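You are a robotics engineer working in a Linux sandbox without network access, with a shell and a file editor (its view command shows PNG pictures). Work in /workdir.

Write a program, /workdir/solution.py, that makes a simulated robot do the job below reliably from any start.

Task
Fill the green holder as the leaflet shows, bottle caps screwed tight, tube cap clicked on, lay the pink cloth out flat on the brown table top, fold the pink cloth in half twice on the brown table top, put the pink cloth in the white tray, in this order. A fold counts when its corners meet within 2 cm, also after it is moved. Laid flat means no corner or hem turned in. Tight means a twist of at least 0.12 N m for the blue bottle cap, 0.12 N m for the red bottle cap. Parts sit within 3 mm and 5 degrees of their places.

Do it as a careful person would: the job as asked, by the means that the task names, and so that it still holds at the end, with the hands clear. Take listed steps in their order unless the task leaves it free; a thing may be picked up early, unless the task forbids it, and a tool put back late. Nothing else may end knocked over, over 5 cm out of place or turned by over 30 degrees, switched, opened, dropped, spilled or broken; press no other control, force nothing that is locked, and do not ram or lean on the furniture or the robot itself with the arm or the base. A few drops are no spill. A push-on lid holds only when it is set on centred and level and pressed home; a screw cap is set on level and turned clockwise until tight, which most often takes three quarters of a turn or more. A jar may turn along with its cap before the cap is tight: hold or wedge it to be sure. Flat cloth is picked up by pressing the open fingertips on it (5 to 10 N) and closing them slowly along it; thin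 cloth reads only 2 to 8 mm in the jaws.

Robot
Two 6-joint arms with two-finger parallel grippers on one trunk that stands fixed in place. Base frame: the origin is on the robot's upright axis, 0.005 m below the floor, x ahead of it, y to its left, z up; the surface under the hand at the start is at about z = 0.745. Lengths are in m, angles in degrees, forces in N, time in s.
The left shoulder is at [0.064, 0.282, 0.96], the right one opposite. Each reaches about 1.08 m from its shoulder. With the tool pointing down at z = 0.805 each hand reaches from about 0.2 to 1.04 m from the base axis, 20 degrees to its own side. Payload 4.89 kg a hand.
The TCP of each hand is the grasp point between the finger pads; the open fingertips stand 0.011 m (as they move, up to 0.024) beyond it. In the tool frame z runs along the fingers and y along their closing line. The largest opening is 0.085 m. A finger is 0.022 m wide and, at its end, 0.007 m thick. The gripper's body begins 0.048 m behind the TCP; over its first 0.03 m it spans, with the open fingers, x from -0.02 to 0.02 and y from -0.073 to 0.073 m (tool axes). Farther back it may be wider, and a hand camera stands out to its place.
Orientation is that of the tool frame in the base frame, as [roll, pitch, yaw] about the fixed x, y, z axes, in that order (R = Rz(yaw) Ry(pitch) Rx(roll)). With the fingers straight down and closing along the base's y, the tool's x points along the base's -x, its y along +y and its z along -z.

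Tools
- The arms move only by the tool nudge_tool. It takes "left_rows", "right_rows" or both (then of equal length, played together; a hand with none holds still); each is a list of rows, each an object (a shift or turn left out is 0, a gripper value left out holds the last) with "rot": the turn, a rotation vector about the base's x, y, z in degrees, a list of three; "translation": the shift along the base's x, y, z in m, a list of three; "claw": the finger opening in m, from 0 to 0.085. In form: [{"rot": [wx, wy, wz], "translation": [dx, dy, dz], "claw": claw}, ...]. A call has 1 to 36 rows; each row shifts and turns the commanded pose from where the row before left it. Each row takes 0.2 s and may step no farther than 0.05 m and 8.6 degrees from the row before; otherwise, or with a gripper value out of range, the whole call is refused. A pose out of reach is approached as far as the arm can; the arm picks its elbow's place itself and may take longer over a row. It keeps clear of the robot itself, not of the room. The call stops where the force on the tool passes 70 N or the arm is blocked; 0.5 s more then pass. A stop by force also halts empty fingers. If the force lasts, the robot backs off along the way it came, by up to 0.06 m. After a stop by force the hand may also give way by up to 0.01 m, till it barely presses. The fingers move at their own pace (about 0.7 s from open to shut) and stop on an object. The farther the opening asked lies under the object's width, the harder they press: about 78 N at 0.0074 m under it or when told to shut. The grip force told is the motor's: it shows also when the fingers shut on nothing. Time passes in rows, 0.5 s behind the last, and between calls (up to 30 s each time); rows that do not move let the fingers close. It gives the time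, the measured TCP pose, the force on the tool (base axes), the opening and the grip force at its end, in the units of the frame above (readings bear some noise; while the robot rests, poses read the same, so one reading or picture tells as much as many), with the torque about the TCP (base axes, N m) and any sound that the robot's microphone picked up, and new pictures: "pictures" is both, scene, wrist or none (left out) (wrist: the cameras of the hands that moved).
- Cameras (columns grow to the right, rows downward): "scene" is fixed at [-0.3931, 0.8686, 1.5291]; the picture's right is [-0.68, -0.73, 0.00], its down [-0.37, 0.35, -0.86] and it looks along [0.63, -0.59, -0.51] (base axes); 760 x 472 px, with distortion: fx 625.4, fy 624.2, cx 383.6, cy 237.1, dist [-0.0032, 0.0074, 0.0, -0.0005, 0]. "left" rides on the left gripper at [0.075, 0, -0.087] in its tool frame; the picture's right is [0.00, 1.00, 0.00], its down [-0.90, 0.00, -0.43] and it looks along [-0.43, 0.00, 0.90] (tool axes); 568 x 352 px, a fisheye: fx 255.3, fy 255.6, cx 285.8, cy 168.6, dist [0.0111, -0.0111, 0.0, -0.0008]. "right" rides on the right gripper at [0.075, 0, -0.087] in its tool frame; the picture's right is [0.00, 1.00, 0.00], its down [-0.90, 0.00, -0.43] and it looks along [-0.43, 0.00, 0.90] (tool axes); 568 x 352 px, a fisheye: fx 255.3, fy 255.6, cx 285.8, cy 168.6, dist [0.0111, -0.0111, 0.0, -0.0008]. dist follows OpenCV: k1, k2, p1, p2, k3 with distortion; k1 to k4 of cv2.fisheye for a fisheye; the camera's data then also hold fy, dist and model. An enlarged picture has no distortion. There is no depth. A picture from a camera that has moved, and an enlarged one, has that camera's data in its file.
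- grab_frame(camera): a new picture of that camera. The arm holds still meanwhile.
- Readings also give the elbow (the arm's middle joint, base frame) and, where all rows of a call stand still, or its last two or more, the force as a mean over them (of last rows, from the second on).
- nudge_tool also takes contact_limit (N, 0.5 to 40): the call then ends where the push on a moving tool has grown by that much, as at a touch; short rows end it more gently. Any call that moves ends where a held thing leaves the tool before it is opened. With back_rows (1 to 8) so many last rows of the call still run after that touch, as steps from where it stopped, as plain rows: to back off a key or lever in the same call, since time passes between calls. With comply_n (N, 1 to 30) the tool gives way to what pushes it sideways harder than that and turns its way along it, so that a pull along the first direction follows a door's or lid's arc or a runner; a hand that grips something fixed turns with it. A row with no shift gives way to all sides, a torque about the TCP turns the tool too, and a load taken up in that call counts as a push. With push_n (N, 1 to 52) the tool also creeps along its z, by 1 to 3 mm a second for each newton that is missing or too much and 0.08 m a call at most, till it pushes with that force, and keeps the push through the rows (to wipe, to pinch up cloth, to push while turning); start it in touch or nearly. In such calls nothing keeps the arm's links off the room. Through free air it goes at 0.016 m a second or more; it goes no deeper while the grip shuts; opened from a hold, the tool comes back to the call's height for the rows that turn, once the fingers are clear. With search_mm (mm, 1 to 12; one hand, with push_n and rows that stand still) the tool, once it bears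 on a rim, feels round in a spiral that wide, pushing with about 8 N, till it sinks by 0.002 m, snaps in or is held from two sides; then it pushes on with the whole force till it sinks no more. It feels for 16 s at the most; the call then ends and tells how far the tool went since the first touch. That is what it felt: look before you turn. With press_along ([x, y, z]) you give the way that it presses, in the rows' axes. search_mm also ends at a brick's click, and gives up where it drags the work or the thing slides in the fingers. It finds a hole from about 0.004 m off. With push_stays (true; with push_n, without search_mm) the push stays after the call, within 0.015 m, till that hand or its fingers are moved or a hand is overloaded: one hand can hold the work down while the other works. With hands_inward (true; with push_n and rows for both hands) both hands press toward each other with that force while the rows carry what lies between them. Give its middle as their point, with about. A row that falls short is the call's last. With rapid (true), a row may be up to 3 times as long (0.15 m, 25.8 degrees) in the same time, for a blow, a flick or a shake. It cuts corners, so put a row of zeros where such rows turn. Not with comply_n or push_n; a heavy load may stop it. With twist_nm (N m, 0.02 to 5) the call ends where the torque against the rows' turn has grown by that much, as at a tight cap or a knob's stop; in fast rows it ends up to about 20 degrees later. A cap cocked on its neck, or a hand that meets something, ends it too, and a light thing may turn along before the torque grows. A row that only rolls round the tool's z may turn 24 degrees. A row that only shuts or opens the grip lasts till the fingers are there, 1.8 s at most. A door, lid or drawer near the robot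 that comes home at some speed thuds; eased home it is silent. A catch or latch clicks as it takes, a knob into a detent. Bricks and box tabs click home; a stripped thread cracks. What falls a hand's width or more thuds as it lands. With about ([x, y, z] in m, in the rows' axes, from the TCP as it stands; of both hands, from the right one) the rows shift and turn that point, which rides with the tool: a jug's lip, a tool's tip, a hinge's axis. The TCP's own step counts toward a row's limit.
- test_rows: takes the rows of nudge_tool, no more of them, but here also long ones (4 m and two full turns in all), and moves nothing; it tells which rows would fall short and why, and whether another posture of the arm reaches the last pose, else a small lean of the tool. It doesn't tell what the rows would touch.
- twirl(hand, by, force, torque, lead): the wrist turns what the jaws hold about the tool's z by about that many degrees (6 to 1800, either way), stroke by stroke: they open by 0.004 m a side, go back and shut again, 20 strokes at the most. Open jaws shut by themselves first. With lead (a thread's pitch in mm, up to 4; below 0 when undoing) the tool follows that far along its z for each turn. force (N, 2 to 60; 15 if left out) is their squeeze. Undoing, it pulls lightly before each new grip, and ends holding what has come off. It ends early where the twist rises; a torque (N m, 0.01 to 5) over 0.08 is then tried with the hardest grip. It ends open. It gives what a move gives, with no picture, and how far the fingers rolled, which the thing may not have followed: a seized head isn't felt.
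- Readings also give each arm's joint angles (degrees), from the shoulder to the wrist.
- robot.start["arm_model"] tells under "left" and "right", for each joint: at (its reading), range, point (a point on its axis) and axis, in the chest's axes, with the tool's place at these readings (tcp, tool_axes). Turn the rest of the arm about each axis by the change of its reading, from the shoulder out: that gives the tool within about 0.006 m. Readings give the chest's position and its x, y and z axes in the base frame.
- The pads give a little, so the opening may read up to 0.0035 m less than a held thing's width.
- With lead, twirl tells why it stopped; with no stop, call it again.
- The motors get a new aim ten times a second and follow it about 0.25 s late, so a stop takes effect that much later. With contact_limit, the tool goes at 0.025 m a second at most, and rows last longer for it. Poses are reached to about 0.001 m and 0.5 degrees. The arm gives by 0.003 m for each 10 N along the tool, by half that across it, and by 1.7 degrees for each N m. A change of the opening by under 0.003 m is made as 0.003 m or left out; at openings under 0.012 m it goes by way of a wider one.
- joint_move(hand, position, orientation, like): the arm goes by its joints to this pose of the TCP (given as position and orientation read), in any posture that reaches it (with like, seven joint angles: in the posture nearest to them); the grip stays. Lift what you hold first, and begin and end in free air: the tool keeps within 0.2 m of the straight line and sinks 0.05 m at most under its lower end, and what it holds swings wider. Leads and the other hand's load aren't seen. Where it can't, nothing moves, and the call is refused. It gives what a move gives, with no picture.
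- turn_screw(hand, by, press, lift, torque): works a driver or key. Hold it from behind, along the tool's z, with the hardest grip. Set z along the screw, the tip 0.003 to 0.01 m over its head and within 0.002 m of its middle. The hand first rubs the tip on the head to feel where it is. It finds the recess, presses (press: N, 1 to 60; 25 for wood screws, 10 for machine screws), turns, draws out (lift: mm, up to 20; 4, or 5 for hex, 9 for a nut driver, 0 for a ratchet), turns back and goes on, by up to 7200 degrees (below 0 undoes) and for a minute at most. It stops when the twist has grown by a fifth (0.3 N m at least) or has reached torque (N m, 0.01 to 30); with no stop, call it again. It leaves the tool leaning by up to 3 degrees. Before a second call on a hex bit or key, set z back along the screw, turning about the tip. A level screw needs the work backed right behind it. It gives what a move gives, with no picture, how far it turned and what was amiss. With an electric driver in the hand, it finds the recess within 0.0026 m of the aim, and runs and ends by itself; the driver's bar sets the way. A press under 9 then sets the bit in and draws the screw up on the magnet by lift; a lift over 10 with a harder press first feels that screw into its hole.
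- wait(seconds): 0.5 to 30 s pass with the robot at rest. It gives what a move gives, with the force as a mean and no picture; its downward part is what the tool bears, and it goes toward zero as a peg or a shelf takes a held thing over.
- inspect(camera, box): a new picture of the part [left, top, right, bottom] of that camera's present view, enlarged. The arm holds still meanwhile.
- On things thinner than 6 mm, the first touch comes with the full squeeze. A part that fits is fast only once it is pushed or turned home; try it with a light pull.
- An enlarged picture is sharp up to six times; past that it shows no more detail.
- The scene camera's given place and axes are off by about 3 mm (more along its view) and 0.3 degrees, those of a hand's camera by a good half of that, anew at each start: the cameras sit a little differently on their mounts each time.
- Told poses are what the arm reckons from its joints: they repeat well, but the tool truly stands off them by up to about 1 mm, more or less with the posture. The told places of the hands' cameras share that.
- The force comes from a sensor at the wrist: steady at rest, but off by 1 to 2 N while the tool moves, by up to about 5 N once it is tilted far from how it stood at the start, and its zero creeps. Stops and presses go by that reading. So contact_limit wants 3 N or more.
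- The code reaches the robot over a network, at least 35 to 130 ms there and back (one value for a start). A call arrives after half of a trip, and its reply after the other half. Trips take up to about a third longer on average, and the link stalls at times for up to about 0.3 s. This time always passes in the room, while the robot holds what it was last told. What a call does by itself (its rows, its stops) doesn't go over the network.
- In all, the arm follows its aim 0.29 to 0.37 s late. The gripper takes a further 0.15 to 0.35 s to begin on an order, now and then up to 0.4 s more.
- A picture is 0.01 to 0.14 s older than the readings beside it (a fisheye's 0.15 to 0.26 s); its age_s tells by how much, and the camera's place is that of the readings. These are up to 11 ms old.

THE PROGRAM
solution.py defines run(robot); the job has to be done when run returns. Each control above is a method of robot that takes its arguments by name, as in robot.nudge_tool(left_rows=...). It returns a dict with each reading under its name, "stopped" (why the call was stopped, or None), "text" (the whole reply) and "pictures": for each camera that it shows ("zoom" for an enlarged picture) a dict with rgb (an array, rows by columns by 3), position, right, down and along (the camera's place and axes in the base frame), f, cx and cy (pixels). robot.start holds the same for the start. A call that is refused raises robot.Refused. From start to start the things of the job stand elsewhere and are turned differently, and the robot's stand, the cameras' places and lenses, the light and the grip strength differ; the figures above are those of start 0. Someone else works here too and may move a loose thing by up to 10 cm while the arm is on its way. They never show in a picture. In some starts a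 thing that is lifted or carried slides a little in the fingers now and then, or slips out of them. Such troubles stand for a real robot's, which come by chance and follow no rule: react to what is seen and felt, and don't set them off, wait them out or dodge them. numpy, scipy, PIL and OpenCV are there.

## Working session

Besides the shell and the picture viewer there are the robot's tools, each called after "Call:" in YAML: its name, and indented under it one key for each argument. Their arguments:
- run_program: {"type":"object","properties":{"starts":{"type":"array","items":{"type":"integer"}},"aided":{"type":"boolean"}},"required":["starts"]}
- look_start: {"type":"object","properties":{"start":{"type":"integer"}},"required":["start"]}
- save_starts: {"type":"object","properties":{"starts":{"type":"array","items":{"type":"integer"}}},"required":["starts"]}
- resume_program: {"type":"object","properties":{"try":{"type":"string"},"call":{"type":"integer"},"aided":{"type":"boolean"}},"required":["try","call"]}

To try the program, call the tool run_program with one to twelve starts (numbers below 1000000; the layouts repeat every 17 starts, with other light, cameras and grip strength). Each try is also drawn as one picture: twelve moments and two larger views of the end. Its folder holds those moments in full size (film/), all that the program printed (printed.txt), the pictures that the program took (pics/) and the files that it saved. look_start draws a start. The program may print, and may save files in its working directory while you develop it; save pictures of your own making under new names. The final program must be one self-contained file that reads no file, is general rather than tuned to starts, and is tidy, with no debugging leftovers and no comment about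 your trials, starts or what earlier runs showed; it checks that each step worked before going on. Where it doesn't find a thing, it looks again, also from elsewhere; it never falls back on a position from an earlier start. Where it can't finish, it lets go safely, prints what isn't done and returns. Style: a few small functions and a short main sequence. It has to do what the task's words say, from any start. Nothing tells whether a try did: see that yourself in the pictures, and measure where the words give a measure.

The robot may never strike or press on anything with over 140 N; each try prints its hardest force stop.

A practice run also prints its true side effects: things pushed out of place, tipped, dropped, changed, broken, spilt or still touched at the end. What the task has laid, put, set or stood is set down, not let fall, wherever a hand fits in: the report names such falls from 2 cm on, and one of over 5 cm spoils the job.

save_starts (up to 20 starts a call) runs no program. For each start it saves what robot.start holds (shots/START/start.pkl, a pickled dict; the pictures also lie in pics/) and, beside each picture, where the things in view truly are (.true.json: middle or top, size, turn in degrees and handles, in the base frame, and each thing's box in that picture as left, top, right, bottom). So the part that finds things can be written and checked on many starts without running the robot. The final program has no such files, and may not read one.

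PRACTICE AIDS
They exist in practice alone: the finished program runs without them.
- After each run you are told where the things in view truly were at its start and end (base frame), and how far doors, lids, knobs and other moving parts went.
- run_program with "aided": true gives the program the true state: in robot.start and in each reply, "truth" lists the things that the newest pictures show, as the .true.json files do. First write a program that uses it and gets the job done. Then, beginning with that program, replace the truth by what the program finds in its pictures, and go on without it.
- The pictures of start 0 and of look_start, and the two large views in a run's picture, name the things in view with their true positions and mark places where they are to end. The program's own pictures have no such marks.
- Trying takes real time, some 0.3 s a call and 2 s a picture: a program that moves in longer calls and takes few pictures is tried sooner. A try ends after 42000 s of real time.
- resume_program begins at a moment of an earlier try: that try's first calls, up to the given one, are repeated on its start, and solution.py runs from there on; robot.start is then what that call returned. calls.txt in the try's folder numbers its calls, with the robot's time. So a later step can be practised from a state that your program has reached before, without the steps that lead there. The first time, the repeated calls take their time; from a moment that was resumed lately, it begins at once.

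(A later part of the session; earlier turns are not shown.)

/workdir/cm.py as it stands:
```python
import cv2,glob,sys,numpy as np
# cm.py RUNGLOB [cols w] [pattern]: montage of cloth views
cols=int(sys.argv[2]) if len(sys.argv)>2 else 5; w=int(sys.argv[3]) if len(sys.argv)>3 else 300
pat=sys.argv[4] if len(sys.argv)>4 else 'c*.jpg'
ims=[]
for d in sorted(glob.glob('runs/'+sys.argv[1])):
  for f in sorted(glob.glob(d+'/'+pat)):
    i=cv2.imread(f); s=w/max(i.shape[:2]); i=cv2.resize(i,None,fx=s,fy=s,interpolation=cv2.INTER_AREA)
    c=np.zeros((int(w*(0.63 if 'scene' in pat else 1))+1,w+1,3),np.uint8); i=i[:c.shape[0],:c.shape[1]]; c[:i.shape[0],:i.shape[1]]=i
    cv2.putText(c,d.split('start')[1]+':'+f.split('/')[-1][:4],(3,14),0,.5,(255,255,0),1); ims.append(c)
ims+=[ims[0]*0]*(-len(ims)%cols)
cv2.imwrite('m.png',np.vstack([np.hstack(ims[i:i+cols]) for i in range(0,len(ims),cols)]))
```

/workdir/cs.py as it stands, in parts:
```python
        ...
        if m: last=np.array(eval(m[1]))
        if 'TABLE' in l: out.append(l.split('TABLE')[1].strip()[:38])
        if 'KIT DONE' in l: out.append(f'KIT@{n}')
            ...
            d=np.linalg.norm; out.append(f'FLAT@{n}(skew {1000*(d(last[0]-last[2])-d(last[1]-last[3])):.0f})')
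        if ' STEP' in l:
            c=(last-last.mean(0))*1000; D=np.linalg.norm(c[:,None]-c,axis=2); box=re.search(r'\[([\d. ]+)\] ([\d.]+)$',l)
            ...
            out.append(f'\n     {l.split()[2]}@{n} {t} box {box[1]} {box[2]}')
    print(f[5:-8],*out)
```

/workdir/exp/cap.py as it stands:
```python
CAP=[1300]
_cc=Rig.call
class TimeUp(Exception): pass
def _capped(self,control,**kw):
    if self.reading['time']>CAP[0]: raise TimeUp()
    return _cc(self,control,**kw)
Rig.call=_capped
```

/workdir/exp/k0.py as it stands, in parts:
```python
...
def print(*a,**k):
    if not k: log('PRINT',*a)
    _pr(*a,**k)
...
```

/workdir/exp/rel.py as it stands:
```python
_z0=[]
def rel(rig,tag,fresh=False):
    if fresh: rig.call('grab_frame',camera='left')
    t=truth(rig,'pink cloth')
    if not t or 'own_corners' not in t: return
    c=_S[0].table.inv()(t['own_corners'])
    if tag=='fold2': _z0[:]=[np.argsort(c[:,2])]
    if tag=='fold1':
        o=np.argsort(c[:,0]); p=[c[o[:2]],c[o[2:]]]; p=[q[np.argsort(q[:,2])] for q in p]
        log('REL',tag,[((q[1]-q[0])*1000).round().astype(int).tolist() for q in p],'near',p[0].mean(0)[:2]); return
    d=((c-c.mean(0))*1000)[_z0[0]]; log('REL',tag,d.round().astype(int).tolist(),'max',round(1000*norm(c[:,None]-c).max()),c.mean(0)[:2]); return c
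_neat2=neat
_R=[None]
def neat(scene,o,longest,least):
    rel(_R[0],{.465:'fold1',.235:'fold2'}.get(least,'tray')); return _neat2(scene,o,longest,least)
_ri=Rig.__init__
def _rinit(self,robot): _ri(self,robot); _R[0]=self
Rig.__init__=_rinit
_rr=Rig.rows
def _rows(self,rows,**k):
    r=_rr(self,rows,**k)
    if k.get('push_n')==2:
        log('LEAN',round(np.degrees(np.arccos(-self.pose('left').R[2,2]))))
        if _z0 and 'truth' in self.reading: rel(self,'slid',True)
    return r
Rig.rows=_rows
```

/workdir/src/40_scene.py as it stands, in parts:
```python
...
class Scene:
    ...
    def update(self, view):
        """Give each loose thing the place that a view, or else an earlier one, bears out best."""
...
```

```bash
cd /workdir && sed -i 's/\blet_go(/release(/' src/80_fold.py && cat > chk.py <<'E'
import ast,glob,builtins,collections,symtable
s=''.join(open(f).read() for f in sorted(glob.glob('/workdir/src/*.py'))); t=ast.parse(s); names=[]
for n in t.body:
    if isinstance(n,(ast.FunctionDef,ast.ClassDef)): names.append(n.name)
    elif isinstance(n,ast.Assign): names+=[x.id for g in n.targets for x in ast.walk(g) if isinstance(x,ast.Name)]
    elif isinstance(n,(ast.Import,ast.ImportFrom)): names+=[a.asname or a.name for a in n.names]
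used=set()
def walk(tb):
    used.update(x.get_name() for x in tb.get_symbols() if x.is_global() and x.is_referenced())
    for c in tb.get_children(): walk(c)
walk(symtable.symtable(s,'s','exec'))
attrs={n.attr for n in ast.walk(t) if isinstance(n,ast.Attribute) and isinstance(n.ctx,ast.Load)}
meth=[m.name for c in t.body if isinstance(c,ast.ClassDef) for m in c.body if isinstance(m,ast.FunctionDef) and not m.name.startswith('__') and m.name not in attrs]
for k,v in dict(DUP=[n for n,c in collections.Counter(names).items() if c>1],UNDEF=used-set(names)-set(dir(builtins)),UNUSED=set(names)-used-{'run'},UNUSEDM=meth).items():
    if v: print(k,v)
E
sed -i 's/; date/; python3 chk.py; date/' b.sh; ./b.sh exp/k0.py exp/c0.py exp/h1.py exp/rel.py exp/cap.py; rm -rf runs/077*/view*; cat src/50_kit.py
```

```text
UNDEF {'y', 'self', 'view', 'x'}
UNUSEDM ['force']
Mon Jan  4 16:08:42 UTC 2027


# ---------------------------------------------------------------- filling the holder

HAND = "left"
CAPS = {"blue cap": "cleaner bottle", "red cap": "anti-static bottle", "tube cap": "tube"}
SCREW_CAPS = ("blue cap", "red cap")
LEAFLET_ORDER = ("cleaner bottle", "anti-static bottle", "blue cap", "red cap", "brush", "tube", "tube cap", "block", "blower")
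CAP_SEAT = 0.062
PITCH = 3.0
TIGHT = 0.2
OVERHEAD = 0.135
SURVEY = ((-0.17, 0.4), (-0.17, 0.12), (-0.33, 0.15), (-0.33, 0.42), (-0.2, 0.58), (-0.03, 0.5), (-0.03, 0.2), (-0.1, -0.05))


@dataclass
class Grip:
    """A way to take a thing: the tool in the thing's frame, the width held and the opening to come with."""
    tool: Pose
    width: float
    opening: float


def travel(rig, scene, goal, held=None, **options):
    """Up, across and down: the empty hand over everything, a held thing no higher than the way asks."""
    arm, start = rig.arm[HAND], rig.pose(HAND)
    points = hand_points(round(max(rig.width(HAND), options.get("claw", 0)), 2))
    if held:
        points = np.r_[points, (start.inv() @ held.pose)(held.points)]
    for height in scene.z + np.arange(0.04 if held else OVERHEAD, 0.2, 0.015):
        up, over = (pose.shifted(Z * max(0, height - pose(points)[:, 2].min())) for pose in (start, goal))
        way = [arm.between(up, over, share) for share in np.linspace(0, 1, 21)]
        way = [pose.shifted(Z * max(0, height - pose(points)[:, 2].min())) for pose in way]
        if not held or min(scene.clearance(np.r_[pose(points), arm.wrist_points(pose)], held) for pose in way) > 0.01:
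            break
    stopped = rig.follow({HAND: way + [goal]}, step=0.035 if held else 0.045, rest=2, **options)
    if held:
        held.pose = rig.pose(HAND) @ start.inv() @ held.pose
    if stopped:
        raise Trouble("the hand was stopped on its way: " + stopped)


def look_at(rig, scene, target, radius, height):
    travel(rig, scene, viewpoint(rig.arm[HAND], target, height), claw=OPEN)
    return picture(rig, HAND, ring(target, radius))


def feel(rig, scene, point, sides):
    """Touch down on a point with the closed fingertips; tells how much higher than that they met something."""
    poses = [hand_down(point + Z * (fingertip(0) + 0.027), heading(scene.holder.R[:, 0]) + side) for side in sides]
    arm, now = rig.arm[HAND], rig.pose(HAND)
    travel(rig, scene, min(poses, key=lambda pose: abs(arm.roll(pose) - arm.roll(now))), claw=0)
    rig.shift(HAND, -Z * 0.035, step=0.002, contact_limit=4)
    return rig.pose(HAND).p[2] - fingertip(0) - point[2]


def glimpse_holder(rig):
    height = rig.pose(HAND).p[2] + 0.12
    for spot in ([0.68, 0.27], [0.78, 0.15], [0.6, 0.4], [0.6, 0.05], [0.8, 0.4]):
        target = np.r_[spot, 0.77]
        rig.move(HAND, viewpoint(rig.arm[HAND], target, height - target[2]), rest=2)
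        holder = find_holder(picture(rig, HAND, ring(target, 0.3)), target[2])
        if holder:
            return holder
    raise Trouble("the green holder was not found")


def find_scene(rig):
    """Measure the holder, and with it the table, by sight and touch; the touch also sets the camera's depth right."""
    scene = Scene(glimpse_holder(rig))
    rig.arm["right"].table = scene.table
    park(rig, scene, "right")
    for spot in ((-0.27, 0.3), (-0.27, 0.1), (-0.2, 0.42)):
        look_at(rig, scene, scene.table([*spot, 0]), 0.1, 0.3)
        if calibrate(rig, HAND):
            break
    view = look_at(rig, scene, scene.holder.p, 0.15, 0.22)
    holder, share = fit_holder(view, scene.holder, (0.005, 0.005, 0.01, 0, 0, 2))
    rise = feel(rig, Scene(holder), holder([-0.018, 0.003, 0]), (180,))
    if share < 0.5 or not -0.007 < rise < 0.01:
        raise Trouble("the green holder is not where it seemed to be")
    toward = view.tool(Z * fingertip(view.opening)) - view.camera.p
    rig.mount[HAND] = view.told.inv() @ view.camera.shifted(toward * rise / toward[2])
    rig.shift(HAND, Z * 0.12)
    return Scene(fit_holder(view, holder.shifted(Z * rise), (0.005, 0.005, 0, 0, 0, 1))[0])


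def survey(rig, scene):
    """Look over the table from one place after another."""
    for spot in SURVEY:
        view = look_at(rig, scene, scene.table([*spot, 0]), 0.21, 0.36)
        scene.update(view)
        yield view


def see_close(rig, scene, thing):
    """See a thing and its neighbours from straight above; tells whether that bears out its place."""
    for _ in range(3):
        if not thing.pose:
            break
        middle, axis = thing.middle, thing.pose.R[:, 2]
        view = look_at(rig, scene, at_height(middle, scene.z), 0.14, 0.26)
        scene.update(view)
        if thing.trust < 0.6 or thing.shows(view, thing.pose, view.mask("pink") > thing.mask(view)) > 0.15:
            thing.pose, thing.trust = None, 0.0
        elif norm(thing.middle - middle) < 0.03:
            if thing.name in CAPS and (thing.hollow(view) if thing.upright else thing.pose.R[:, 2] @ axis < -0.5):
                thing.pose = thing.pose @ Pose(Z * thing.height, turn(X, 180))
            return True
    return False


def seek_askew(rig, scene, thing, spot):
    """Look from two sides at a spot where a thing's colours show; gives its pose there and how well that fits."""
    views = [look_at(rig, scene, at_height(spot, scene.z) + scene.table.R @ (-0.02, y, 0), 0.14, 0.28) for y in (-0.06, 0.06)]
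    hulls = [[hull for hull in scene.strays(view, thing) if norm(view.on_plane(middle_of(hull), spot[2])[0] - spot) < 0.05]
             for view in views]
    return thing.askew(views, [found[0] for found in hulls]) if all(hulls) else (None, 0.0)


def uncover(rig, scene, spot):
    """Lift the cloth's hem off a spot and lay it back on the heap."""
    cloth, scene.cloth = scene.cloth, scene.cloth[:0]
    inward = unit(at_height(cloth.mean(axis=0) - spot, 0))
    hem = at_height(min(cloth, key=lambda point: norm(point - spot - inward * 0.045)), scene.z + 0.002)
    points = [hem + inward * by + Z * up for by, up in ((0, 0), (0, 0.06), (0.08, 0.06), (0.1, 0.035))]
    options = (courses(rig, scene, [{HAND: (point, heading(inward) + spin)} for point in points]) for spin in (0, 45, 135, 90))
    ways = next(filter(None, options), None)
    pinch(rig, scene, ways, {HAND: inward})
    draw(rig, ways, slice(1, None), step=0.015)
    rig.grip([HAND], PINCH)


def seek(rig, scene, thing, views):
    """Find a thing that does not rest on the bare table: it lies on its neck or on something else, or under the cloth."""
    if thing.name in CAPS:
        neck = goals_of(scene, thing)[0].shifted(Z * 0.004)
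        view = look_at(rig, scene, neck.p, 0.1, 0.22)
        if thing.shows(view, neck, thing.mask(view)) > 0.75:
            thing.pose, thing.trust = neck, 0.0
            return
    strays = sorted(((hull, view) for view in views for hull in scene.strays(view, thing)), key=lambda s: -cv2.contourArea(s[0]))
    spots = [view.on_plane(middle_of(hull), scene.z + 0.02)[0] for hull, view in strays]
    spots = [spot for n, spot in enumerate(spots) if all(norm(spot - other) > 0.04 for other in spots[:n])][:3]
    by_cloth = lambda spot: norm(scene.cloth - spot).min(initial=1) < 0.025
    for spot in spots:
        pose, overlap = seek_askew(rig, scene, thing, spot)
        if overlap > (0.8 if by_cloth(spot) else 0.62):
            thing.pose, thing.trust = pose, 0.0
            return
    if len(scene.cloth):
        uncover(rig, scene, next(filter(by_cloth, spots), scene.cloth[np.argmax(scene.cloth[:, 1])]))
    raise Trouble(f"the {thing.name} was not found")


def locate(rig, scene, thing):
    """Make sure where a thing is: where it was seen last, or else anywhere on the table."""
    views, looks = [], survey(rig, scene)
    while not see_close(rig, scene, thing):
        if len(views) == len(SURVEY):
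            return seek(rig, scene, thing, views)
        views.append(next(looks))


def grips(thing, holds, depth):
    """Ways to take a thing where it is, with level jaws across its axis and the fingertips off its support."""
    axis, support = thing.pose.R[:, 2], thing.pose(thing.corners)[:, 2].min()
    if abs(axis[2]) > 0.7:
        closings = [thing.pose.R @ level(spin) for spin in range(0, 360, 15 if thing.round else 90)]
    else:
        closings = [side * np.cross(axis, Z) for side in (1, -1)]
    heights, *sizes = np.array(thing.bodies[0]).T[:3] / 1000
    for closing, hold, lean in itertools.product(closings, holds, (0, 15, -15, 30, -30, 45, -45, 60)):
        closing, half = unit(at_height(closing, 0)), np.array([np.interp(hold, heights, size) for size in sizes])
        shares = X[:2] if thing.round else abs(closing @ thing.pose.R)[:2]
        width = 2 * half[shares.argmax()]
        tool = hand_down(thing.pose(Z * hold), heading(closing) + 90, lean)
        tool = tool.shifted(tool.R[:, 2] * (depth - fingertip(width)))
        tool = tool.shifted(Z * max(0, support + 0.002 - tool(np.concatenate(pads(round(width, 3))))[:, 2].min()))
        for room in (0.018, 0.01):
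            yield Grip(thing.pose.inv() @ tool, width, 2 * thing.half @ shares + room)


def backed_off(tool, thing):
    """The tool drawn back along its z till the fingertips are clear of the thing's top."""
    local = (tool.inv() @ thing.pose)(thing.corners)
    between = local[abs(local[:, 0]) < 0.025, 2].min(initial=0.01)
    return tool.shifted(tool.R[:, 2] * (between - 0.034))


def room_for(rig, scene, thing, tool, opening):
    """The clearance of hand and wrist at a pose and on their way there; negative if it is out of reach."""
    arm, way = rig.arm[HAND], [tool.shifted(-tool.R[:, 2] * back) for back in (0, 0.025, 0.05)]
    points = lambda pose: np.r_[pose(hand_points(round(opening, 3))), arm.wrist_points(pose)]
    if not all(map(arm.reaches, way + [way[-1].shifted(Z * 0.04)])) or points(tool)[:, 2].min() < scene.z + 0.001:
        return -1.0
    return min(scene.clearance(points(pose), thing) for pose in way)


def plan(rig, scene, thing, ways, goals):
    """The grip and goal pose that leave the hand most room and least lean; None if it fits nowhere."""
    rated = {}

    def rate(tool, opening):
        key = (*tool.p.round(3), *tool.R.round(2).ravel(), round(opening, 3))
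        if key not in rated:
            room = room_for(rig, scene, thing, tool, opening)
            lean = np.degrees(np.arccos(np.clip(-tool.R[2, 2], -1, 1)))
            rated[key] = (min(room, 0.008) - lean * 1e-4 - lean ** 2 * 4e-6 - abs(rig.arm[HAND].roll(tool)) * 1e-5
                          if room > 0.001 else -np.inf)
        return rated[key]

    options = [(rate(thing.pose @ grip.tool, grip.opening) + (grip.opening - 1.6 * grip.width) / 3, grip)
               for grip in ways if any(goal.R[2] @ grip.tool.R[:, 2] < -0.2 for goal in goals)]
    best, chosen = -np.inf, None
    for taking, grip in sorted(options, key=lambda option: -option[0]):
        for goal in goals if taking + 0.008 > best else ():
            score = taking + rate(goal @ grip.tool, grip.width + 0.008)
            if score > best:
                best, chosen = score, (grip, goal)
    return chosen


def near_view(rig, *clouds):
    points = np.concatenate(clouds)
    return picture(rig, HAND, points + unit(points - points.mean(axis=0)) * 0.012)


def pick(rig, scene, thing, grip):
    """Hover, check that the thing is still there, and take it."""
    travel(rig, scene, backed_off(thing.pose @ grip.tool, thing), claw=grip.opening)
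    view = near_view(rig, thing.pose(thing.corners))
    pose, share = thing.fit(view, thing.pose, (0.002, 0.002, 0, 0, 0, 2), scene.covered(view, scene.known(but=thing)))
    if share < 0.4 and thing.shows(view, thing.pose, view.mask("brown")) > 0.25:
        raise Trouble(f"the {thing.name} is no longer where it was")
    thing.pose = pose = pose if share >= 0.4 and view.camera.R[2, 2] < -0.65 else thing.pose
    rig.follow({HAND: [backed_off(pose @ grip.tool, thing)]})
    if rig.follow({HAND: [pose @ grip.tool]}, step=0.005, contact_limit=5):
        raise Trouble(f"the fingers met something at the {thing.name}")
    rig.grip([HAND], grip.width - thing.give)
    if not holding(rig, thing, grip):
        raise Trouble(f"the {thing.name} is not in the jaws")
    tool = rig.pose(HAND)
    thing.pose = pose.shifted(tool.R[:, 1] * ((tool.p - pose(Z * thing.hold)) @ tool.R[:, 1]))


def holding(rig, thing, grip):
    return abs(rig.width(HAND) - grip.width) < thing.give + 0.0005 and rig.reading[HAND + "_grip_force"] > 4


def move_held(rig, thing, *stops, **options):
    """Bring a held thing straight through poses, and keep track of it."""
    held = rig.pose(HAND).inv() @ thing.pose
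    way = [a.toward(b, share) for a, b in zip((thing.pose,) + stops, stops) for share in (0.25, 0.5, 0.75, 1)]
    stopped = rig.follow({HAND: [pose @ held.inv() for pose in way]}, **options)
    thing.pose = rig.pose(HAND) @ held
    return stopped


def carry(rig, scene, thing, goal):
    travel(rig, scene, goal @ thing.pose.inv() @ rig.pose(HAND), thing)


def let_go(rig, thing, grip):
    rig.grip([HAND], grip.width + 0.008)
    rig.follow({HAND: [backed_off(rig.pose(HAND), thing)]}, step=0.012, rest=2)


def set_down(rig, scene, thing, grip, place):
    carry(rig, scene, thing, place.shifted(Z * 0.02))
    move_held(rig, thing, place.shifted(-Z * 0.005), step=0.003, contact_limit=4)
    let_go(rig, thing, grip)
    thing.pose = place


def goals_of(scene, thing):
    """The poses in which a thing is home: a box either way round, a round thing turned any way."""
    if thing.name in CAPS:
        home = Pose(scene.things[CAPS[thing.name]].pose(Z * CAP_SEAT), scene.holder.R)
    else:
        home = scene.holder @ Pose([0, POCKETS[thing.name][0] / 1000, -POCKET_DEPTH], turn(Z, -90))
    spins = range(0, 360, 15 if thing.round else 180)
    return [home @ Pose(R=turn(Z, spin)) for spin in spins]


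def free_spot(scene, thing):
    """The roomiest spot of the table near a thing."""
    spots = [scene.table([x, y, 0]) for x in np.arange(-0.26, -0.13, 0.02) for y in np.arange(0.1, 0.52, 0.02)]
    room = lambda spot: scene.clearance(np.array([spot + Z * 0.01]), thing)
    return max(spots, key=lambda spot: min(room(spot), 0.08) - 0.05 * norm(spot - thing.pose.p))


def plan_aside(rig, scene, thing):
    """A grip and a place at a free spot: upright if that can be done and the thing stands well, else lying crosswise."""
    holds, spot = np.linspace(0.15, 0.85, 4) * thing.bodies[0][-1][0] / 1000, free_spot(scene, thing)
    upright = [Pose(spot, turn(Z, yaw)) for yaw in range(0, 360, 30) if thing.height < 8 * thing.half[0]]
    lying = [thing.resting(turn(Z, yaw) @ turn(X, 90) @ turn(Z, spin)).shifted(spot)
             for yaw in (0, 180) for spin in range(0, 360, 15 if thing.round else 90)]
    options = (plan(rig, scene, thing, grips(thing, holds, depth), goals) for goals in (upright, lying) for depth in (0.01, 0.004))
    return next(filter(None, options), None)


def drag_free(rig, scene, thing):
    """Set the shut fingertips on a thing that has no room for a grip, and draw it away from its neighbours."""
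    spot, points = free_spot(scene, thing), thing.pose(thing.points)
    gain = lambda way: sum(scene.clearance(points + way * by, thing) for by in (0.015, 0.04)) - 0.3 * norm(thing.middle + way * 0.04 - spot)
    way = max((scene.table.R @ level(angle) for angle in range(0, 360, 45)), key=gain)
    top = at_height(thing.middle, thing.pose(thing.coloured)[:, 2].max())
    for back, lean, side in itertools.product((0.006, 0.003, 0, -0.003), (0, 15, -15, 30, -30, 45, -45), (90, 270, 0, 180)):
        tool = hand_down(top - way * back, heading(way) + side, lean)
        tool = tool.shifted(-tool.R @ (-0.009 * np.sign(lean), 0, fingertip(0)))
        if room_for(rig, scene, thing, tool, 0) > 0.001:
            travel(rig, scene, tool.shifted(Z * 0.02), claw=0)
            rig.shift(HAND, -Z * 0.025, step=0.003, contact_limit=3)
            rig.shift(HAND, way * 0.04, step=0.002, push_n=3, press_along=[0, 0, -1])
            return


def line_up(rig, scene, thing, goal):
    """Hold the thing over its pocket, and correct the goal by the holder as the hand sees it from there."""
    carry(rig, scene, thing, goal.shifted(Z * (POCKET_DEPTH + 0.011)))
    view = near_view(rig, thing.pose(thing.corners), ring(at_height(goal.p, scene.holder.p[2]), 0.05))
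    seen, share = fit_holder(view, scene.holder, (0.002, 0.002, 0, 0, 0, 0), scene.covered(view, scene.known()))
    return goal.shifted(seen.p - scene.holder.p) if share > 0.4 and view.tool.R[2, 2] < -0.8 else goal


def corner_first(rig, scene, thing, goal):
    """Dip the foot's corner into the pocket, bring it up against the walls and stand the thing up there."""
    lead, mouth = scene.holder.R @ unit([-1, -1, 0]), goal.shifted(Z * POCKET_DEPTH)
    tipped = lambda aside, up, degrees: mouth.varied(np.r_[lead * aside + Z * up, np.cross(Z, lead) * np.radians(degrees)])
    move_held(rig, thing, tipped(-0.003, 0.011, 7), step=0.004, degrees=2)
    if move_held(rig, thing, tipped(-0.003, -0.0005, 7), step=0.0015, contact_limit=4):
        mouth = mouth.shifted(Z * (thing.pose.p[2] - mouth.p[2] + 0.001))
    move_held(rig, thing, tipped(0.0015, -0.0005, 7), tipped(0.0015, -0.0025, 0), tipped(0, -0.004, 0), step=0.0015, degrees=1)


def lower_home(rig, thing, goal, slack):
    """Lower a held thing till it sits; feel for the opening if it lands on the rim."""
    move_held(rig, thing, goal.shifted(-Z * 0.003), step=0.002, contact_limit=6)
    if thing.pose.p[2] > goal.p[2] + slack:
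        held = rig.pose(HAND).inv() @ thing.pose
        rig.rows({HAND: [{}] * 3}, push_n=10, search_mm=4, press_along=[0, 0, -1])
        thing.pose = rig.pose(HAND) @ held
    if thing.pose.p[2] > goal.p[2] + slack:
        raise Trouble(f"the {thing.name} does not go in")


def fasten(rig, scene, thing, grip):
    """Screw tight or click on what needs it, and let go; tells whether that worked and the top is at its height."""
    done = True
    if thing.name in SCREW_CAPS:
        done = "torque" in str(rig.call("twirl", hand=HAND, by=1200, force=15, torque=TIGHT, lead=PITCH)["stopped"])
    let_go(rig, thing, grip)
    rise = feel(rig, scene, thing.pose(Z * thing.height), (90, 270))
    if thing.name == "tube cap" and abs(rise) < 0.005:
        rig.rows({HAND: [{}] * 12}, push_n=52, press_along=[0, 0, -1])
        return "snap" in rig.heard
    return done and abs(rise) < 0.003


def take_again(rig, scene, thing, grip, hold):
    """Take a badly seated thing where it was let go; a screw cap is undone first."""
    travel(rig, scene, backed_off(hold, thing).shifted(Z * 0.02), claw=grip.opening)
    rig.follow({HAND: [hold]}, step=0.004, contact_limit=5)
    if thing.name in SCREW_CAPS:
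        rig.call("twirl", hand=HAND, by=-1000, force=15, lead=-PITCH)
    rig.grip([HAND], grip.width - thing.give)
    thing.pose = rig.pose(HAND) @ grip.tool.inv()


def seat(rig, scene, thing, grip, goal):
    """Set a held thing in its pocket or on its neck, and make it fast."""
    if thing.name in CAPS:
        carry(rig, scene, thing, goal.shifted(Z * (scene.things[CAPS[thing.name]].height - CAP_SEAT + 0.008)))
    else:
        goal = line_up(rig, scene, thing, goal)
        corner_first(rig, scene, thing, goal)
    rig.heard = ""
    lower_home(rig, thing, goal, 0.012)
    if not holding(rig, thing, grip):
        raise Trouble(f"the {thing.name} has left the jaws")
    thing.pose, hold = goal, rig.pose(HAND)
    thing.home = fasten(rig, scene, thing, grip)
    if not thing.home:
        take_again(rig, scene, thing, grip, hold)
        raise Trouble(f"the {thing.name} did not sit right")


def install(rig, scene, thing):
    """Take a thing from the table and seat it; where no grip allows that, move it to a free spot instead."""
    locate(rig, scene, thing)
    ways = [grip for grip in grips(thing, [thing.hold], 0.01) if thing.name not in CAPS or grip.tool.R[2, 2] < -0.999]
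    direct = thing.trust > 0 and plan(rig, scene, thing, ways, goals_of(scene, thing))
    grip, goal = direct or plan_aside(rig, scene, thing) or (None, None)
    if not grip:
        drag_free(rig, scene, thing)
        raise Trouble(f"the hand has no room to take the {thing.name}")
    pick(rig, scene, thing, grip)
    origin = thing.pose
    try:
        (seat if direct else set_down)(rig, scene, thing, grip, goal)
    except Trouble:
        if holding(rig, thing, grip):
            set_down(rig, scene, thing, grip, origin)
        raise


def fill_holder(rig, scene):
    for number, _ in enumerate(survey(rig, scene)):
        if number > 0 and len(scene.known()) == len(scene.things):
            break
    for name in LEAFLET_ORDER:
        thing = scene.things[name]
        for _ in range(12):
            try:
                install(rig, scene, thing)
            except Trouble as trouble:
                print("Trying again:", trouble)
                rig.shift(HAND, Z * 0.04, claw=rig.width(HAND) + 0.006)
            if thing.home:
                break
        else:
            raise Trouble(f"the {name} is not in its place")
```

Call:
run_program:
  starts: [110,102]
  aided: true

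```text
start 110: the program ran to its end; ended at 1111 s after 419 calls; force stops 0; side effects: none; picture: runs/078_start110/film.png
truly, at the start (base frame, m): cleaner dropper bottle middle [0.732, 0.073, 0.774], turned -70.0 degrees; anti-static dropper bottle middle [0.767, 0.514, 0.774], turned -53.0 degrees; yellow dusting brush middle [0.629, 0.345, 0.74], turned 110.0 degrees; purple swab tube middle [0.772, 0.319, 0.769], turned 56.0 degrees; orange dust blower middle [0.867, 0.062, 0.779], turned -68.0 degrees; teal polishing block middle [0.673, 0.159, 0.759], turned 173.0 degrees; blue bottle cap middle [0.819, 0.449, 0.745], turned -14.0 degrees; red bottle cap middle [0.721, 0.384, 0.745], turned -108.0 degrees; white tube cap middle [0.751, 0.208, 0.741], turned 5.0 degrees; pink cloth middle [0.871, -0.082, 0.751], its own corners [[0.851, -0.016, 0.734], [0.937, -0.081, 0.738], [0.973, -0.179, 0.734], [0.787, -0.094, 0.734]], 32% lying open; brown table top top [0.953, -0.02, 0.733], turned -87.0 degrees; tray top [0.821, -0.358, 0.737], turned -87.0 degrees; white tray middle [0.821, -0.358, 0.743], turned -87.0 degrees
truly, at the end (base frame, m): cleaner dropper bottle middle [0.871, 0.389, 0.778], turned 92.0 degrees; anti-static dropper bottle middle [0.874, 0.343, 0.778], turned 91.0 degrees; yellow dusting brush middle [0.876, 0.309, 0.795], turned 63.0 degrees; purple swab tube middle [0.877, 0.279, 0.773], turned -15.0 degrees; orange dust blower middle [0.88, 0.237, 0.783], turned -104.0 degrees; teal polishing block middle [0.881, 0.19, 0.763], turned -87.0 degrees; blue bottle cap middle [0.871, 0.389, 0.811], turned 75.0 degrees; red bottle cap middle [0.874, 0.343, 0.811], turned -26.0 degrees; white tube cap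 middle [0.877, 0.279, 0.807], turned -66.0 degrees; pink cloth middle [0.813, -0.347, 0.744], its own corners [[0.871, -0.271, 0.743], [0.885, -0.279, 0.741], [0.882, -0.274, 0.739], [0.866, -0.276, 0.746]], 26% lying open; brown table top top [0.953, -0.02, 0.733], turned -87.0 degrees; tray top [0.821, -0.357, 0.737], turned -87.0 degrees; white tray middle [0.821, -0.357, 0.743], turned -87.0 degrees
Trying again: the hand was stopped on its way: stopped in row 18 (left hand): the held thing left the tool; the commanded pose is now the measured one
Trying again: the red cap is no longer where it was
Trying again: the hands cannot get at the cloth
Trying again: the next corner of the cloth does not show
Trying again: the hands cannot get at the cloth
Trying again: the hands cannot get at the cloth

start 102: the program ran to its end; ended at 1301 s after 501 calls; force stops 0; side effects: none; picture: runs/078_start102/film.png
truly, at the start (base frame, m): cleaner dropper bottle middle [0.561, 0.352, 0.786], turned 115.0 degrees; anti-static dropper bottle middle [0.578, 0.288, 0.786], turned 144.0 degrees; yellow dusting brush middle [0.502, 0.246, 0.752], turned 94.0 degrees; purple swab tube middle [0.445, 0.39, 0.781], turned -179.0 degrees; orange dust blower middle [0.478, 0.055, 0.791], turned 39.0 degrees; teal polishing block middle [0.612, 0.113, 0.771], turned -70.0 degrees; blue bottle cap middle [0.64, 0.057, 0.757], turned 42.0 degrees; red bottle cap middle [0.622, 0.224, 0.757], turned -147.0 degrees; white tube cap middle [0.551, 0.164, 0.753], turned -112.0 degrees; pink cloth middle [0.674, -0.115, 0.762], its own corners [[0.675, -0.05, 0.746], [0.746, -0.127, 0.746], [0.755, -0.219, 0.746], [0.593, -0.125, 0.746]], 31% lying open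; brown table top top [0.764, -0.073, 0.745], turned -85.0 degrees; tray top [0.644, -0.415, 0.749], turned -85.0 degrees; white tray middle [0.644, -0.415, 0.755], turned -85.0 degrees; wiping kit leaflet middle [0.932, 0.185, 0.878], turned -72.0 degrees
truly, at the end (base frame, m): cleaner dropper bottle middle [0.668, 0.333, 0.79], turned 95.0 degrees; anti-static dropper bottle middle [0.672, 0.288, 0.79], turned 94.0 degrees; yellow dusting brush middle [0.674, 0.254, 0.807], turned 65.0 degrees; purple swab tube middle [0.678, 0.224, 0.785], turned 101.0 degrees; orange dust blower middle [0.681, 0.181, 0.795], turned 16.0 degrees; teal polishing block middle [0.685, 0.134, 0.775], turned -85.0 degrees; blue bottle cap middle [0.668, 0.333, 0.823], turned -11.0 degrees; red bottle cap middle [0.672, 0.288, 0.823], turned 122.0 degrees; white tube cap middle [0.678, 0.224, 0.819], turned 15.0 degrees; pink cloth middle [0.58, -0.109, 0.747], its own corners [[0.45, -0.263, 0.746], [0.416, 0.021, 0.746], [0.7, 0.046, 0.753], [0.735, -0.233, 0.764]], 93% lying open; brown table top top [0.764, -0.073, 0.745], turned -85.0 degrees; tray top [0.644, -0.415, 0.749], turned -85.0 degrees; white tray middle [0.644, -0.415, 0.755], turned -85.0 degrees
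Trying again: the hand was stopped on its way: stopped in row 13 (left hand): the held thing left the tool; the commanded pose is now the measured one
Trying again: the cloth has slipped out
Trying again: the cloth has slipped out
Trying again: the hands cannot get at the cloth
Trying again: the hands cannot get at the cloth
Trying again: the hands cannot get at the cloth
Trying again: the next corner of the cloth does not show
Trying again: the next corner of the cloth does not show
Trying again: the hands cannot get at the cloth
```

```bash
cd /workdir && python3 - <<'E'
s=open('cs.py').read()
a=s.index("        if ' STEP' in l:"); b=s.index("    print(f[5:-8]")
s=s[:a]+'''        if ' REL ' in l and 'slid' not in l: out.append(f'\\n     @{n} '+l.split('REL')[1].strip().replace(', ',','))
        if 'REL slid' in l: out.append('slid'+re.search(r'max (\\d+)',l)[1])
        if ' LEAN' in l: out.append('L'+l.split()[2])
        if ' STEP' in l: out.append('box'+re.sub(r'\\s+',' ',l.split(' 0 ',1)[1].strip()))
'''+s[b:]
s=s.replace("l.split('TABLE')[1].strip()[:38]","l.split('TABLE')[1].strip()[:7]")
open('cs.py','w').write(s)
E
python3 cs.py '078*'
```

```text
078_start102 [0.7621 KIT@177 0.31e0 SHAKE 0.22e1 0.47e0 !as slipped out 0.27e0 SHAKE 0.30e0 0.42e1 !as slipped out 0.24e0 SHAKE 0.10e0 !t at the cloth 0.14e0 SHAKE 0.12e0 !t at the cloth 0.13e0 SHAKE 0.09e0 !t at the cloth 0.16e0 SHAKE 0.36e0 0.44e0 ! does not show 0.23e0 SHAKE 0.30e0 0.38e0 ! does not show 0.26e0 SHAKE 0.28e0 0.39e0 0.34e0 SHAKE 0.34e0 0.33e0 0.83e1 EDGE 0.88e2 EDGE !t at the cloth 0.88e2 STR 0.94e2 EDGE 0.88e2 STR FLAT@501(skew 15) CRASH
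078_start110 [0.9515 KIT@184 0.31e0 SHAKE 0.40e0 !t at the cloth 0.28e0 SHAKE 0.33e0 0.54e0 ! does not show 0.28e0 SHAKE 0.30e0 !t at the cloth 0.31e0 SHAKE 0.20e0 !t at the cloth 0.33e0 SHAKE 0.46e0 0.61e2 0.79e2 EDGE 0.91e4 STR 0.94e4 STR 0.94e4 FLAT@356(skew 7) 0.47e2 
     @368 fold1 [[3,16,6],[-5,-4,5]] near [-0.3565  0.0876] box[0.2982 0.15 ] 0.474 L46 w0.002,0.002 0.05e0 0.25e0 
     @382 fold2 [[8,4,-8],[3,0,-3],[-3,1,5],[-8,-5,6]] max 22 [-0.2006  0.1016] box[0.1532 0.1579] 0.253 L46 slid22 w0.0032,0.0044 0.25e0 
     @415 tray [[6,1,-3],[9,-4,-1],[-5,4,1],[-10,0,4]] max 20 [-0.0885 -0.2506] box[0.1566 0.1555] 0.248
```

```bash
cd /workdir && python3 cm.py '078_start102' 8 230
```

```text
(no output)
```

View /workdir/m.png

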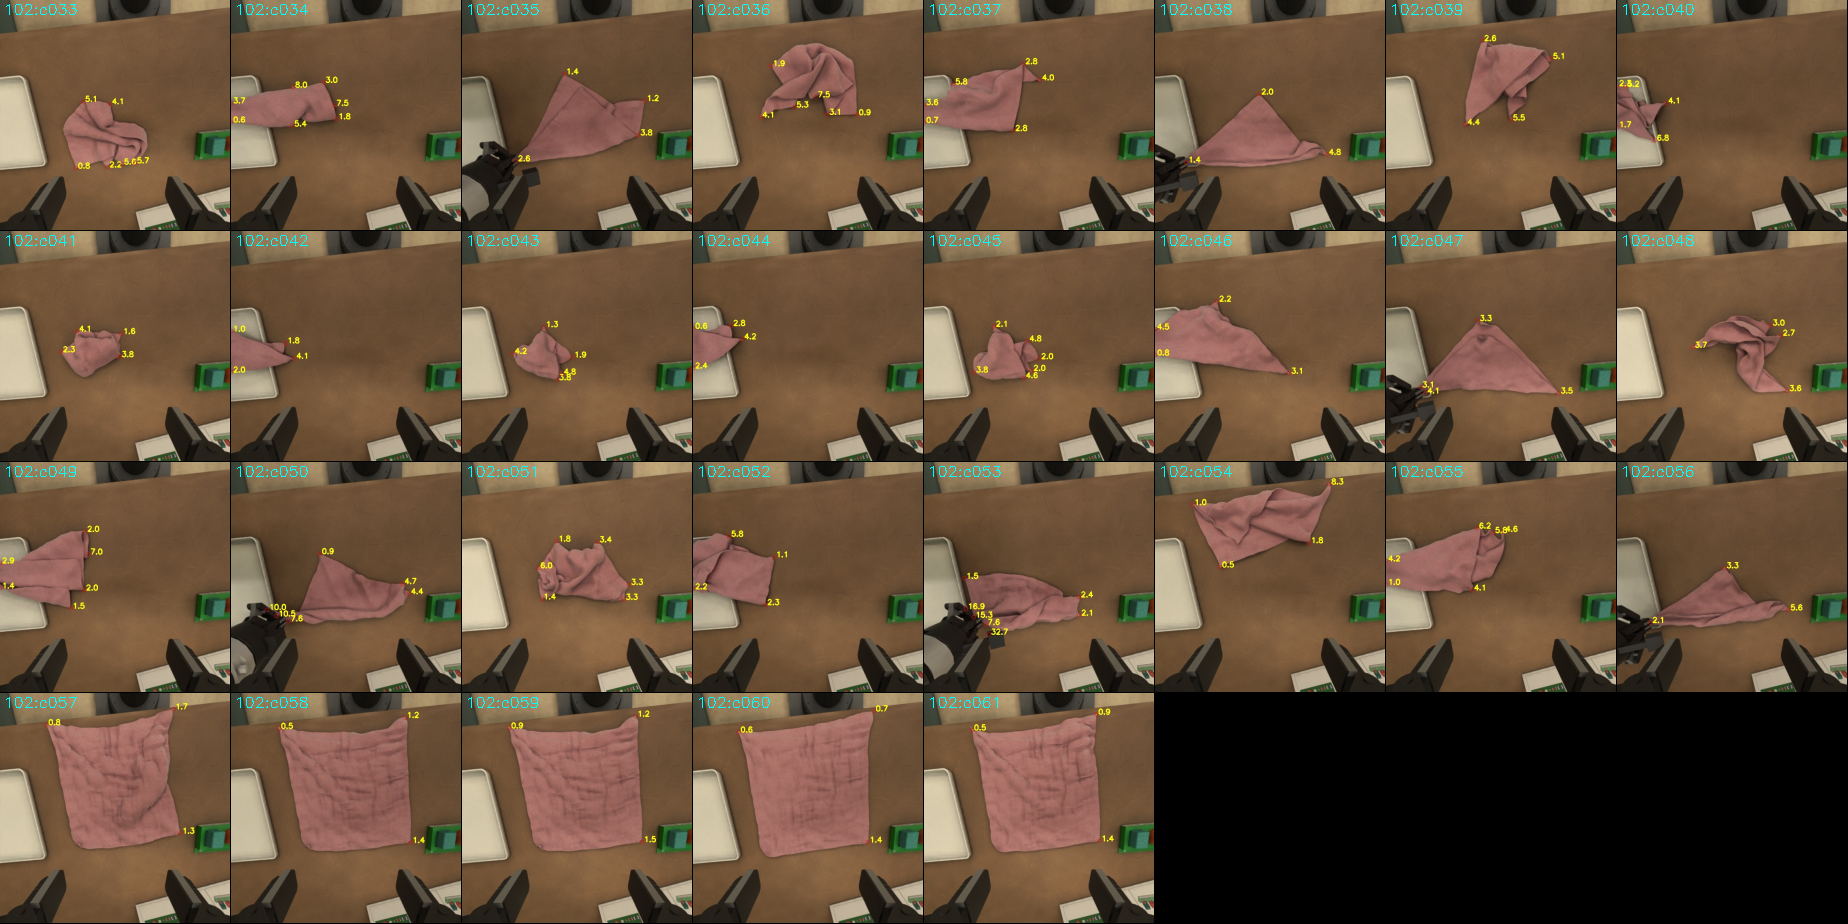

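```bash
cd /workdir && awk '/KIT DONE/{f=1} f' runs/078_start102/log.txt | sed -E 's/ T\[[^]]*\]//g; s/ w=[0-9]+ nudge//; s/, /,/g' | sed -n '3,52p' | cut -c1-250
```

```text
[178]     t=468.0  r:[0.4646,-0.461,0.9943] [180.0,-0.2,-179.9] F[-0.2,-0.5,0.8] w0.0853 g0.1 
[179]     t=471.1  l:[0.6656,-0.1069,1.0265] [-179.8,-8.3,179.7] F[0.4,-0.1,0.2] w0.0853 g0.1 
[180] OUTLINE v 33 area 0.313 edges [] [([-0.017,-0.146],86,1.7,[74,120]),([-0.013,-0.056],83,2.4,[29,21]),([-0.18,-0.032],120,2.1,[66,39]),([-0.192,-0.098],139,0.7,[92,65]),([-0.017,-0.014],131,0.6,[21,27])]
[180] CLOTH  [[-0.085,0.031,0.002],[-0.021,-0.052,0.002],[-0.02,-0.144,0.002],[-0.173,-0.036,0.002]] 0.31 0.794
[180] >> shake_out
[181]     t=475.0  l:[0.403,0.2552,0.9951] [179.8,-0.1,-179.9] F[0.1,-0.3,0.0] w0.0853 g0.0 
[183]     t=478.1  r:[0.7308,-0.205,0.8003] [-179.9,-0.2,149.6] F[0.7,0.6,1.5] w0.0403 g0.1 
[184]     t=480.1 {'contact_limit': 8} r:[0.7289,-0.2049,0.771] [179.7,0.2,150.1] F[0.4,0.4,1.8] w0.0403 g0.1 
[185]     t=488.6 {'push_n': 7} r:[0.7297,-0.2051,0.7706] [179.8,0.5,150.1] F[0.9,0.3,6.8] w0.0028 g18.6 
[186]     t=489.6  r:[0.7287,-0.2051,0.7822] [179.8,0.4,150.2] F[0.4,0.0,0.6] w0.0028 g18.7 
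[186] PINCH [('right',0.0028,18.7,0.7,37,0)]
[187]     t=493.0  r:[0.5471,-0.0221,1.2084] [-179.8,-0.1,94.9] F[0.5,-0.8,0.5] w0.0028 g18.1 
[188]     t=495.1 {'rapid': True} r:[0.5469,-0.0221,1.2085] [-179.7,-0.1,94.8] F[0.0,-0.2,0.9] w0.0028 g18.4 
[189]     t=499.8  r:[0.6134,-0.4386,0.8081] [-179.9,-0.1,95.1] F[0.1,0.5,1.0] w0.0028 g18.3 
[190]     t=503.5  l:[0.6649,-0.1067,1.0262] [-179.8,-8.7,-179.8] F[0.1,0.1,0.5] w0.0853 g0.0 
[191] OUTLINE v 34 area 0.224 edges [0.274] [([-0.161,-0.321],84,0.1,[160,48]),([-0.146,-0.047],90,2.2,[26,83]),([-0.233,-0.071],109,2.2,[66,54]),([-0.206,-0.306],121,0.7,[46,159]),([-0.137,-0.165],139,0.7,[29,159])]
[191] CLOTH  [[-0.175,-0.042,0.009],[-0.209,-0.111,0.005],[-0.179,-0.378,0.058],[-0.232,-0.145,0.002]] 0.24 0.802
[191] >> lay_out
[193]     t=507.5  l:[0.6272,-0.2271,0.8006] [179.9,0.1,86.3] F[0.4,0.3,0.5] w0.0403 g0.1 
[194]     t=509.4 {'contact_limit': 8} l:[0.6269,-0.2266,0.773] [-180.0,0.1,86.3] F[1.0,0.3,3.7] w0.0403 g0.9 
[195]     t=513.1 {'push_n': 7} l:[0.6261,-0.2269,0.7719] [-179.8,0.2,86.2] F[-1.0,0.9,8.1] w0.0015 g44.0 
[196]     t=514.2  l:[0.6259,-0.2268,0.7831] [-179.8,0.2,86.2] F[0.5,-0.2,0.2] w0.0015 g43.9 
[196] PINCH [('left',0.0015,43.9,0.6,54,0),('right',0.0028,18.6,0.8,69,0)]
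[197]     t=516.7  l:[0.5118,-0.0756,1.0791] [179.7,-0.5,95.2] F[0.5,0.3,-0.3] w0.0015 g43.5 r:[0.5266,-0.255,1.0796] [179.7,-0.1,94.9] F[0.3,-0.4,0.5] w0.0028 g18.3 
[198]     t=519.3 {'contact_limit': 4} l:[0.5093,-0.0464,1.0793] [179.6,0.3,95.1] F[0.5,-2.0,-0.3] w0.0015 g43.2 r:[0.5285,-0.2839,1.0794] [179.7,-0.3,94.9] F[-0.1,2.7,0.7] w0.0028 g17.7 ["stopped in row 10 (right hand): the force on the tool changed
[198] TAUT 0.238 2.1
[199]     t=525.2  l:[0.6977,-0.0312,0.804] [-179.7,-0.3,94.7] F[0.1,-2.1,-0.3] w0.0015 g43.0 r:[0.7174,-0.2668,0.8037] [-179.9,0.1,94.9] F[-0.1,2.2,1.0] w0.0028 g18.6 
[200]     t=527.7 {'push_n': 5} l:[0.6977,-0.0309,0.7953] [-179.8,-0.3,95.0] F[0.5,-0.1,0.7] w0.045 g0.1 
[201]     t=528.8  l:[0.6977,-0.0308,0.834] [-179.9,-0.3,95.0] F[0.8,-0.2,-0.2] w0.045 g0.1 
[202]     t=532.1  l:[0.6653,-0.1074,1.0269] [180.0,-8.7,179.7] F[0.6,-0.1,0.6] w0.0849 g0.1 
[203] OUTLINE v 35 area 0.465 edges [] [([-0.172,0.15],90,1.8,[80,87]),([-0.249,-0.043],96,1.7,[245,138]),([-0.046,-0.204],72,1.0,[36,24]),([-0.087,0.136],125,1.2,[85,320])]
[203] CLOTH  [[-0.171,0.146,0.002],[-0.247,-0.043,0.005],[-0.06,-0.217,0.054],[-0.214,-0.005,0.006]] 0.47 0.798
[203] >> lay_out
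[205]     t=534.6  l:[0.5493,-0.1314,0.8007] [-179.8,0.4,-166.5] F[0.2,0.5,0.5] w0.04 g0.0 
[206]     t=536.5 {'contact_limit': 8} l:[0.5486,-0.1311,0.7712] [-179.8,-0.1,-166.5] F[0.6,0.0,0.7] w0.04 g0.1 
[207]     t=545.0 {'push_n': 7} l:[0.5491,-0.1311,0.7704] [-179.7,-0.3,-166.4] F[-0.7,-1.4,6.1] w0.0015 g14.1 
[208]     t=546.1  l:[0.549,-0.1309,0.7821] [-179.8,-0.3,-166.4] F[0.7,0.4,0.0] w0.0015 g13.4 
[208] PINCH [('left',0.0015,13.4,0.8,-52,0),('right',0.0028,18.5,0.7,87,0)]
[209]     t=548.7  l:[0.6357,-0.0115,1.0882] [179.6,0.2,140.2] F[0.6,-0.4,0.3] w0.0012 g11.7 r:[0.6527,-0.1957,1.0881] [-179.8,0.0,49.8] F[0.9,0.1,0.5] w0.0028 g18.5 
[210]     t=551.1 {'contact_limit': 4} l:[0.6338,0.0135,1.0887] [-179.9,0.0,139.8] F[0.6,-1.9,0.1] w0.0012 g11.5 r:[0.6541,-0.2221,1.0878] [-179.7,-0.1,49.9] F[0.1,1.2,1.1] w0.0028 g18.5 ["stopped in row 9 (right hand): the force on the tool changed 
[210] TAUT 0.236 2.0
[211]     t=555.9  l:[0.4442,-0.0025,0.7721] [-179.9,0.1,140.3] F[0.9,0.1,0.1] w0.0 g0.0 r:[0.4651,-0.2376,0.7718] [179.9,0.1,50.4] F[0.9,0.7,2.5] w0.0028 g18.0 ['stopped in row 19 (left hand): the held thing left the tool; the commanded pose is now 
[211] PRINT Trying again: the cloth has slipped out
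[212]     t=557.4  l:[0.4442,-0.0025,0.772] [-179.9,0.1,140.3] F[0.8,0.0,0.6] w0.04 g0.0 
[213]     t=559.9  l:[0.4022,0.256,0.9941] [-179.9,-0.2,179.8] F[0.6,-0.3,-0.3] w0.04 g0.1 
[214]     t=567.0  r:[0.6006,-0.1885,0.789] [-180.0,-0.2,-179.8] F[0.4,0.4,1.0] w0.0028 g18.0 
[215]     t=568.9  r:[0.6006,-0.1886,0.789] [-179.9,-0.1,-179.8] F[0.5,0.1,1.1] w0.0409 g0.2 
[216]     t=571.8  r:[0.4647,-0.4609,0.9943] [179.9,0.1,179.9] F[0.5,0.3,0.8] w0.0409 g0.1 
[217]     t=573.1  r:[0.4648,-0.4611,0.9939] [-179.9,0.0,179.9] F[0.3,-0.5,0.8] w0.0409 g0.1 
[218]     t=576.0  l:[0.6655,-0.1075,1.0271] [-179.8,-8.2,-180.0] F[0.5,-0.3,0.2] w0.0853 g0.0 
```

```bash
cd /workdir && for f in runs/0{47,63,78}*/log.txt; do echo "== $f"; grep -B2 "PRINT.*slipped" $f | grep -E "t=|TAUT" | sed -E 's/ T\[[^]]*\]//g; s/ w=[0-9]+ nudge//; s/, /,/g; s/\] \[[-0-9.,]*\] F/] F/g' | cut -c1-250; done
```

```text
== runs/047_start0/log.txt
== runs/047_start10/log.txt
== runs/047_start11/log.txt
== runs/047_start13/log.txt
== runs/047_start14/log.txt
== runs/047_start15/log.txt
== runs/047_start16/log.txt
[254]     t=707.7 {'pictures': 'scene'} l:[0.7909,0.0561,1.0932] F[0.0,-1.0,-0.1] w0.0023 g29.2 r:[0.7997,-0.1419,1.0936] F[0.4,-0.6,-0.7] w0.0 g59.5 ['stopped in row 9 (right hand): the held thing left the tool; the commanded pose is now the measure
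== runs/047_start6/log.txt
== runs/047_start7/log.txt
[208]     t=566.2 {'contact_limit': 4,'pictures': 'scene'} l:[0.7014,0.0221,1.0807] F[-0.2,-2.5,0.2] w0.0003 g46.6 r:[0.7048,-0.2348,1.0803] F[-0.1,2.3,0.4] w0.0027 g13.5 ["stopped in row 10 (right hand): the force on the tool changed by as much as w
[208] TAUT 0.257 2.5
== runs/047_start9/log.txt
== runs/063_start102/log.txt
[199]     t=531.8 {'contact_limit': 4} l:[0.6337,0.0149,1.089] F[0.5,0.2,0.0] w0.0 g0.1 r:[0.6552,-0.2226,1.0884] F[0.6,-0.1,0.5] w0.0028 g20.1 ["stopped in row 9 (right hand): the force on the tool changed by as much as was asked; the commanded pose
[199] TAUT 0.239 0.5
[264]     t=697.9 {'contact_limit': 4} l:[0.6339,0.0268,1.0891] F[0.6,0.0,-0.2] w0.0025 g44.2 r:[0.6555,-0.2351,1.0883] F[0.5,0.8,0.7] w0.0 g0.1 ['stopped in row 9 (right hand): the held thing left the tool; the commanded pose is now the measured one
[264] TAUT 0.263 0.6
[687]     t=1713.6  l:[0.6164,-0.0427,0.9528] F[-0.2,1.2,0.3] w0.0 g1.4 r:[0.681,-0.2431,0.9535] F[0.8,0.2,1.0] w0.0025 g15.7 ['stopped in row 5 (left hand): the held thing left the tool; the commanded pose is now the measured one']
== runs/063_start110/log.txt
[195]     t=518.0  r:[0.7375,0.0298,1.1995] F[0.3,-1.0,0.8] w0.0 g8.7 ['stopped in row 17 (right hand): the held thing left the tool; the commanded pose is now the measured one']
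== runs/078_start102/log.txt
[210] TAUT 0.236 2.0
[211]     t=555.9  l:[0.4442,-0.0025,0.7721] F[0.9,0.1,0.1] w0.0 g0.0 r:[0.4651,-0.2376,0.7718] F[0.9,0.7,2.5] w0.0028 g18.0 ['stopped in row 19 (left hand): the held thing left the tool; the commanded pose is now the measured one']
[248]     t=655.7  l:[0.6366,-0.0063,1.0891] F[0.4,-0.1,-1.0] w0.0 g0.0 r:[0.6531,-0.2017,1.0887] F[0.4,0.1,0.5] w0.0028 g18.9 
== runs/078_start110/log.txt
```

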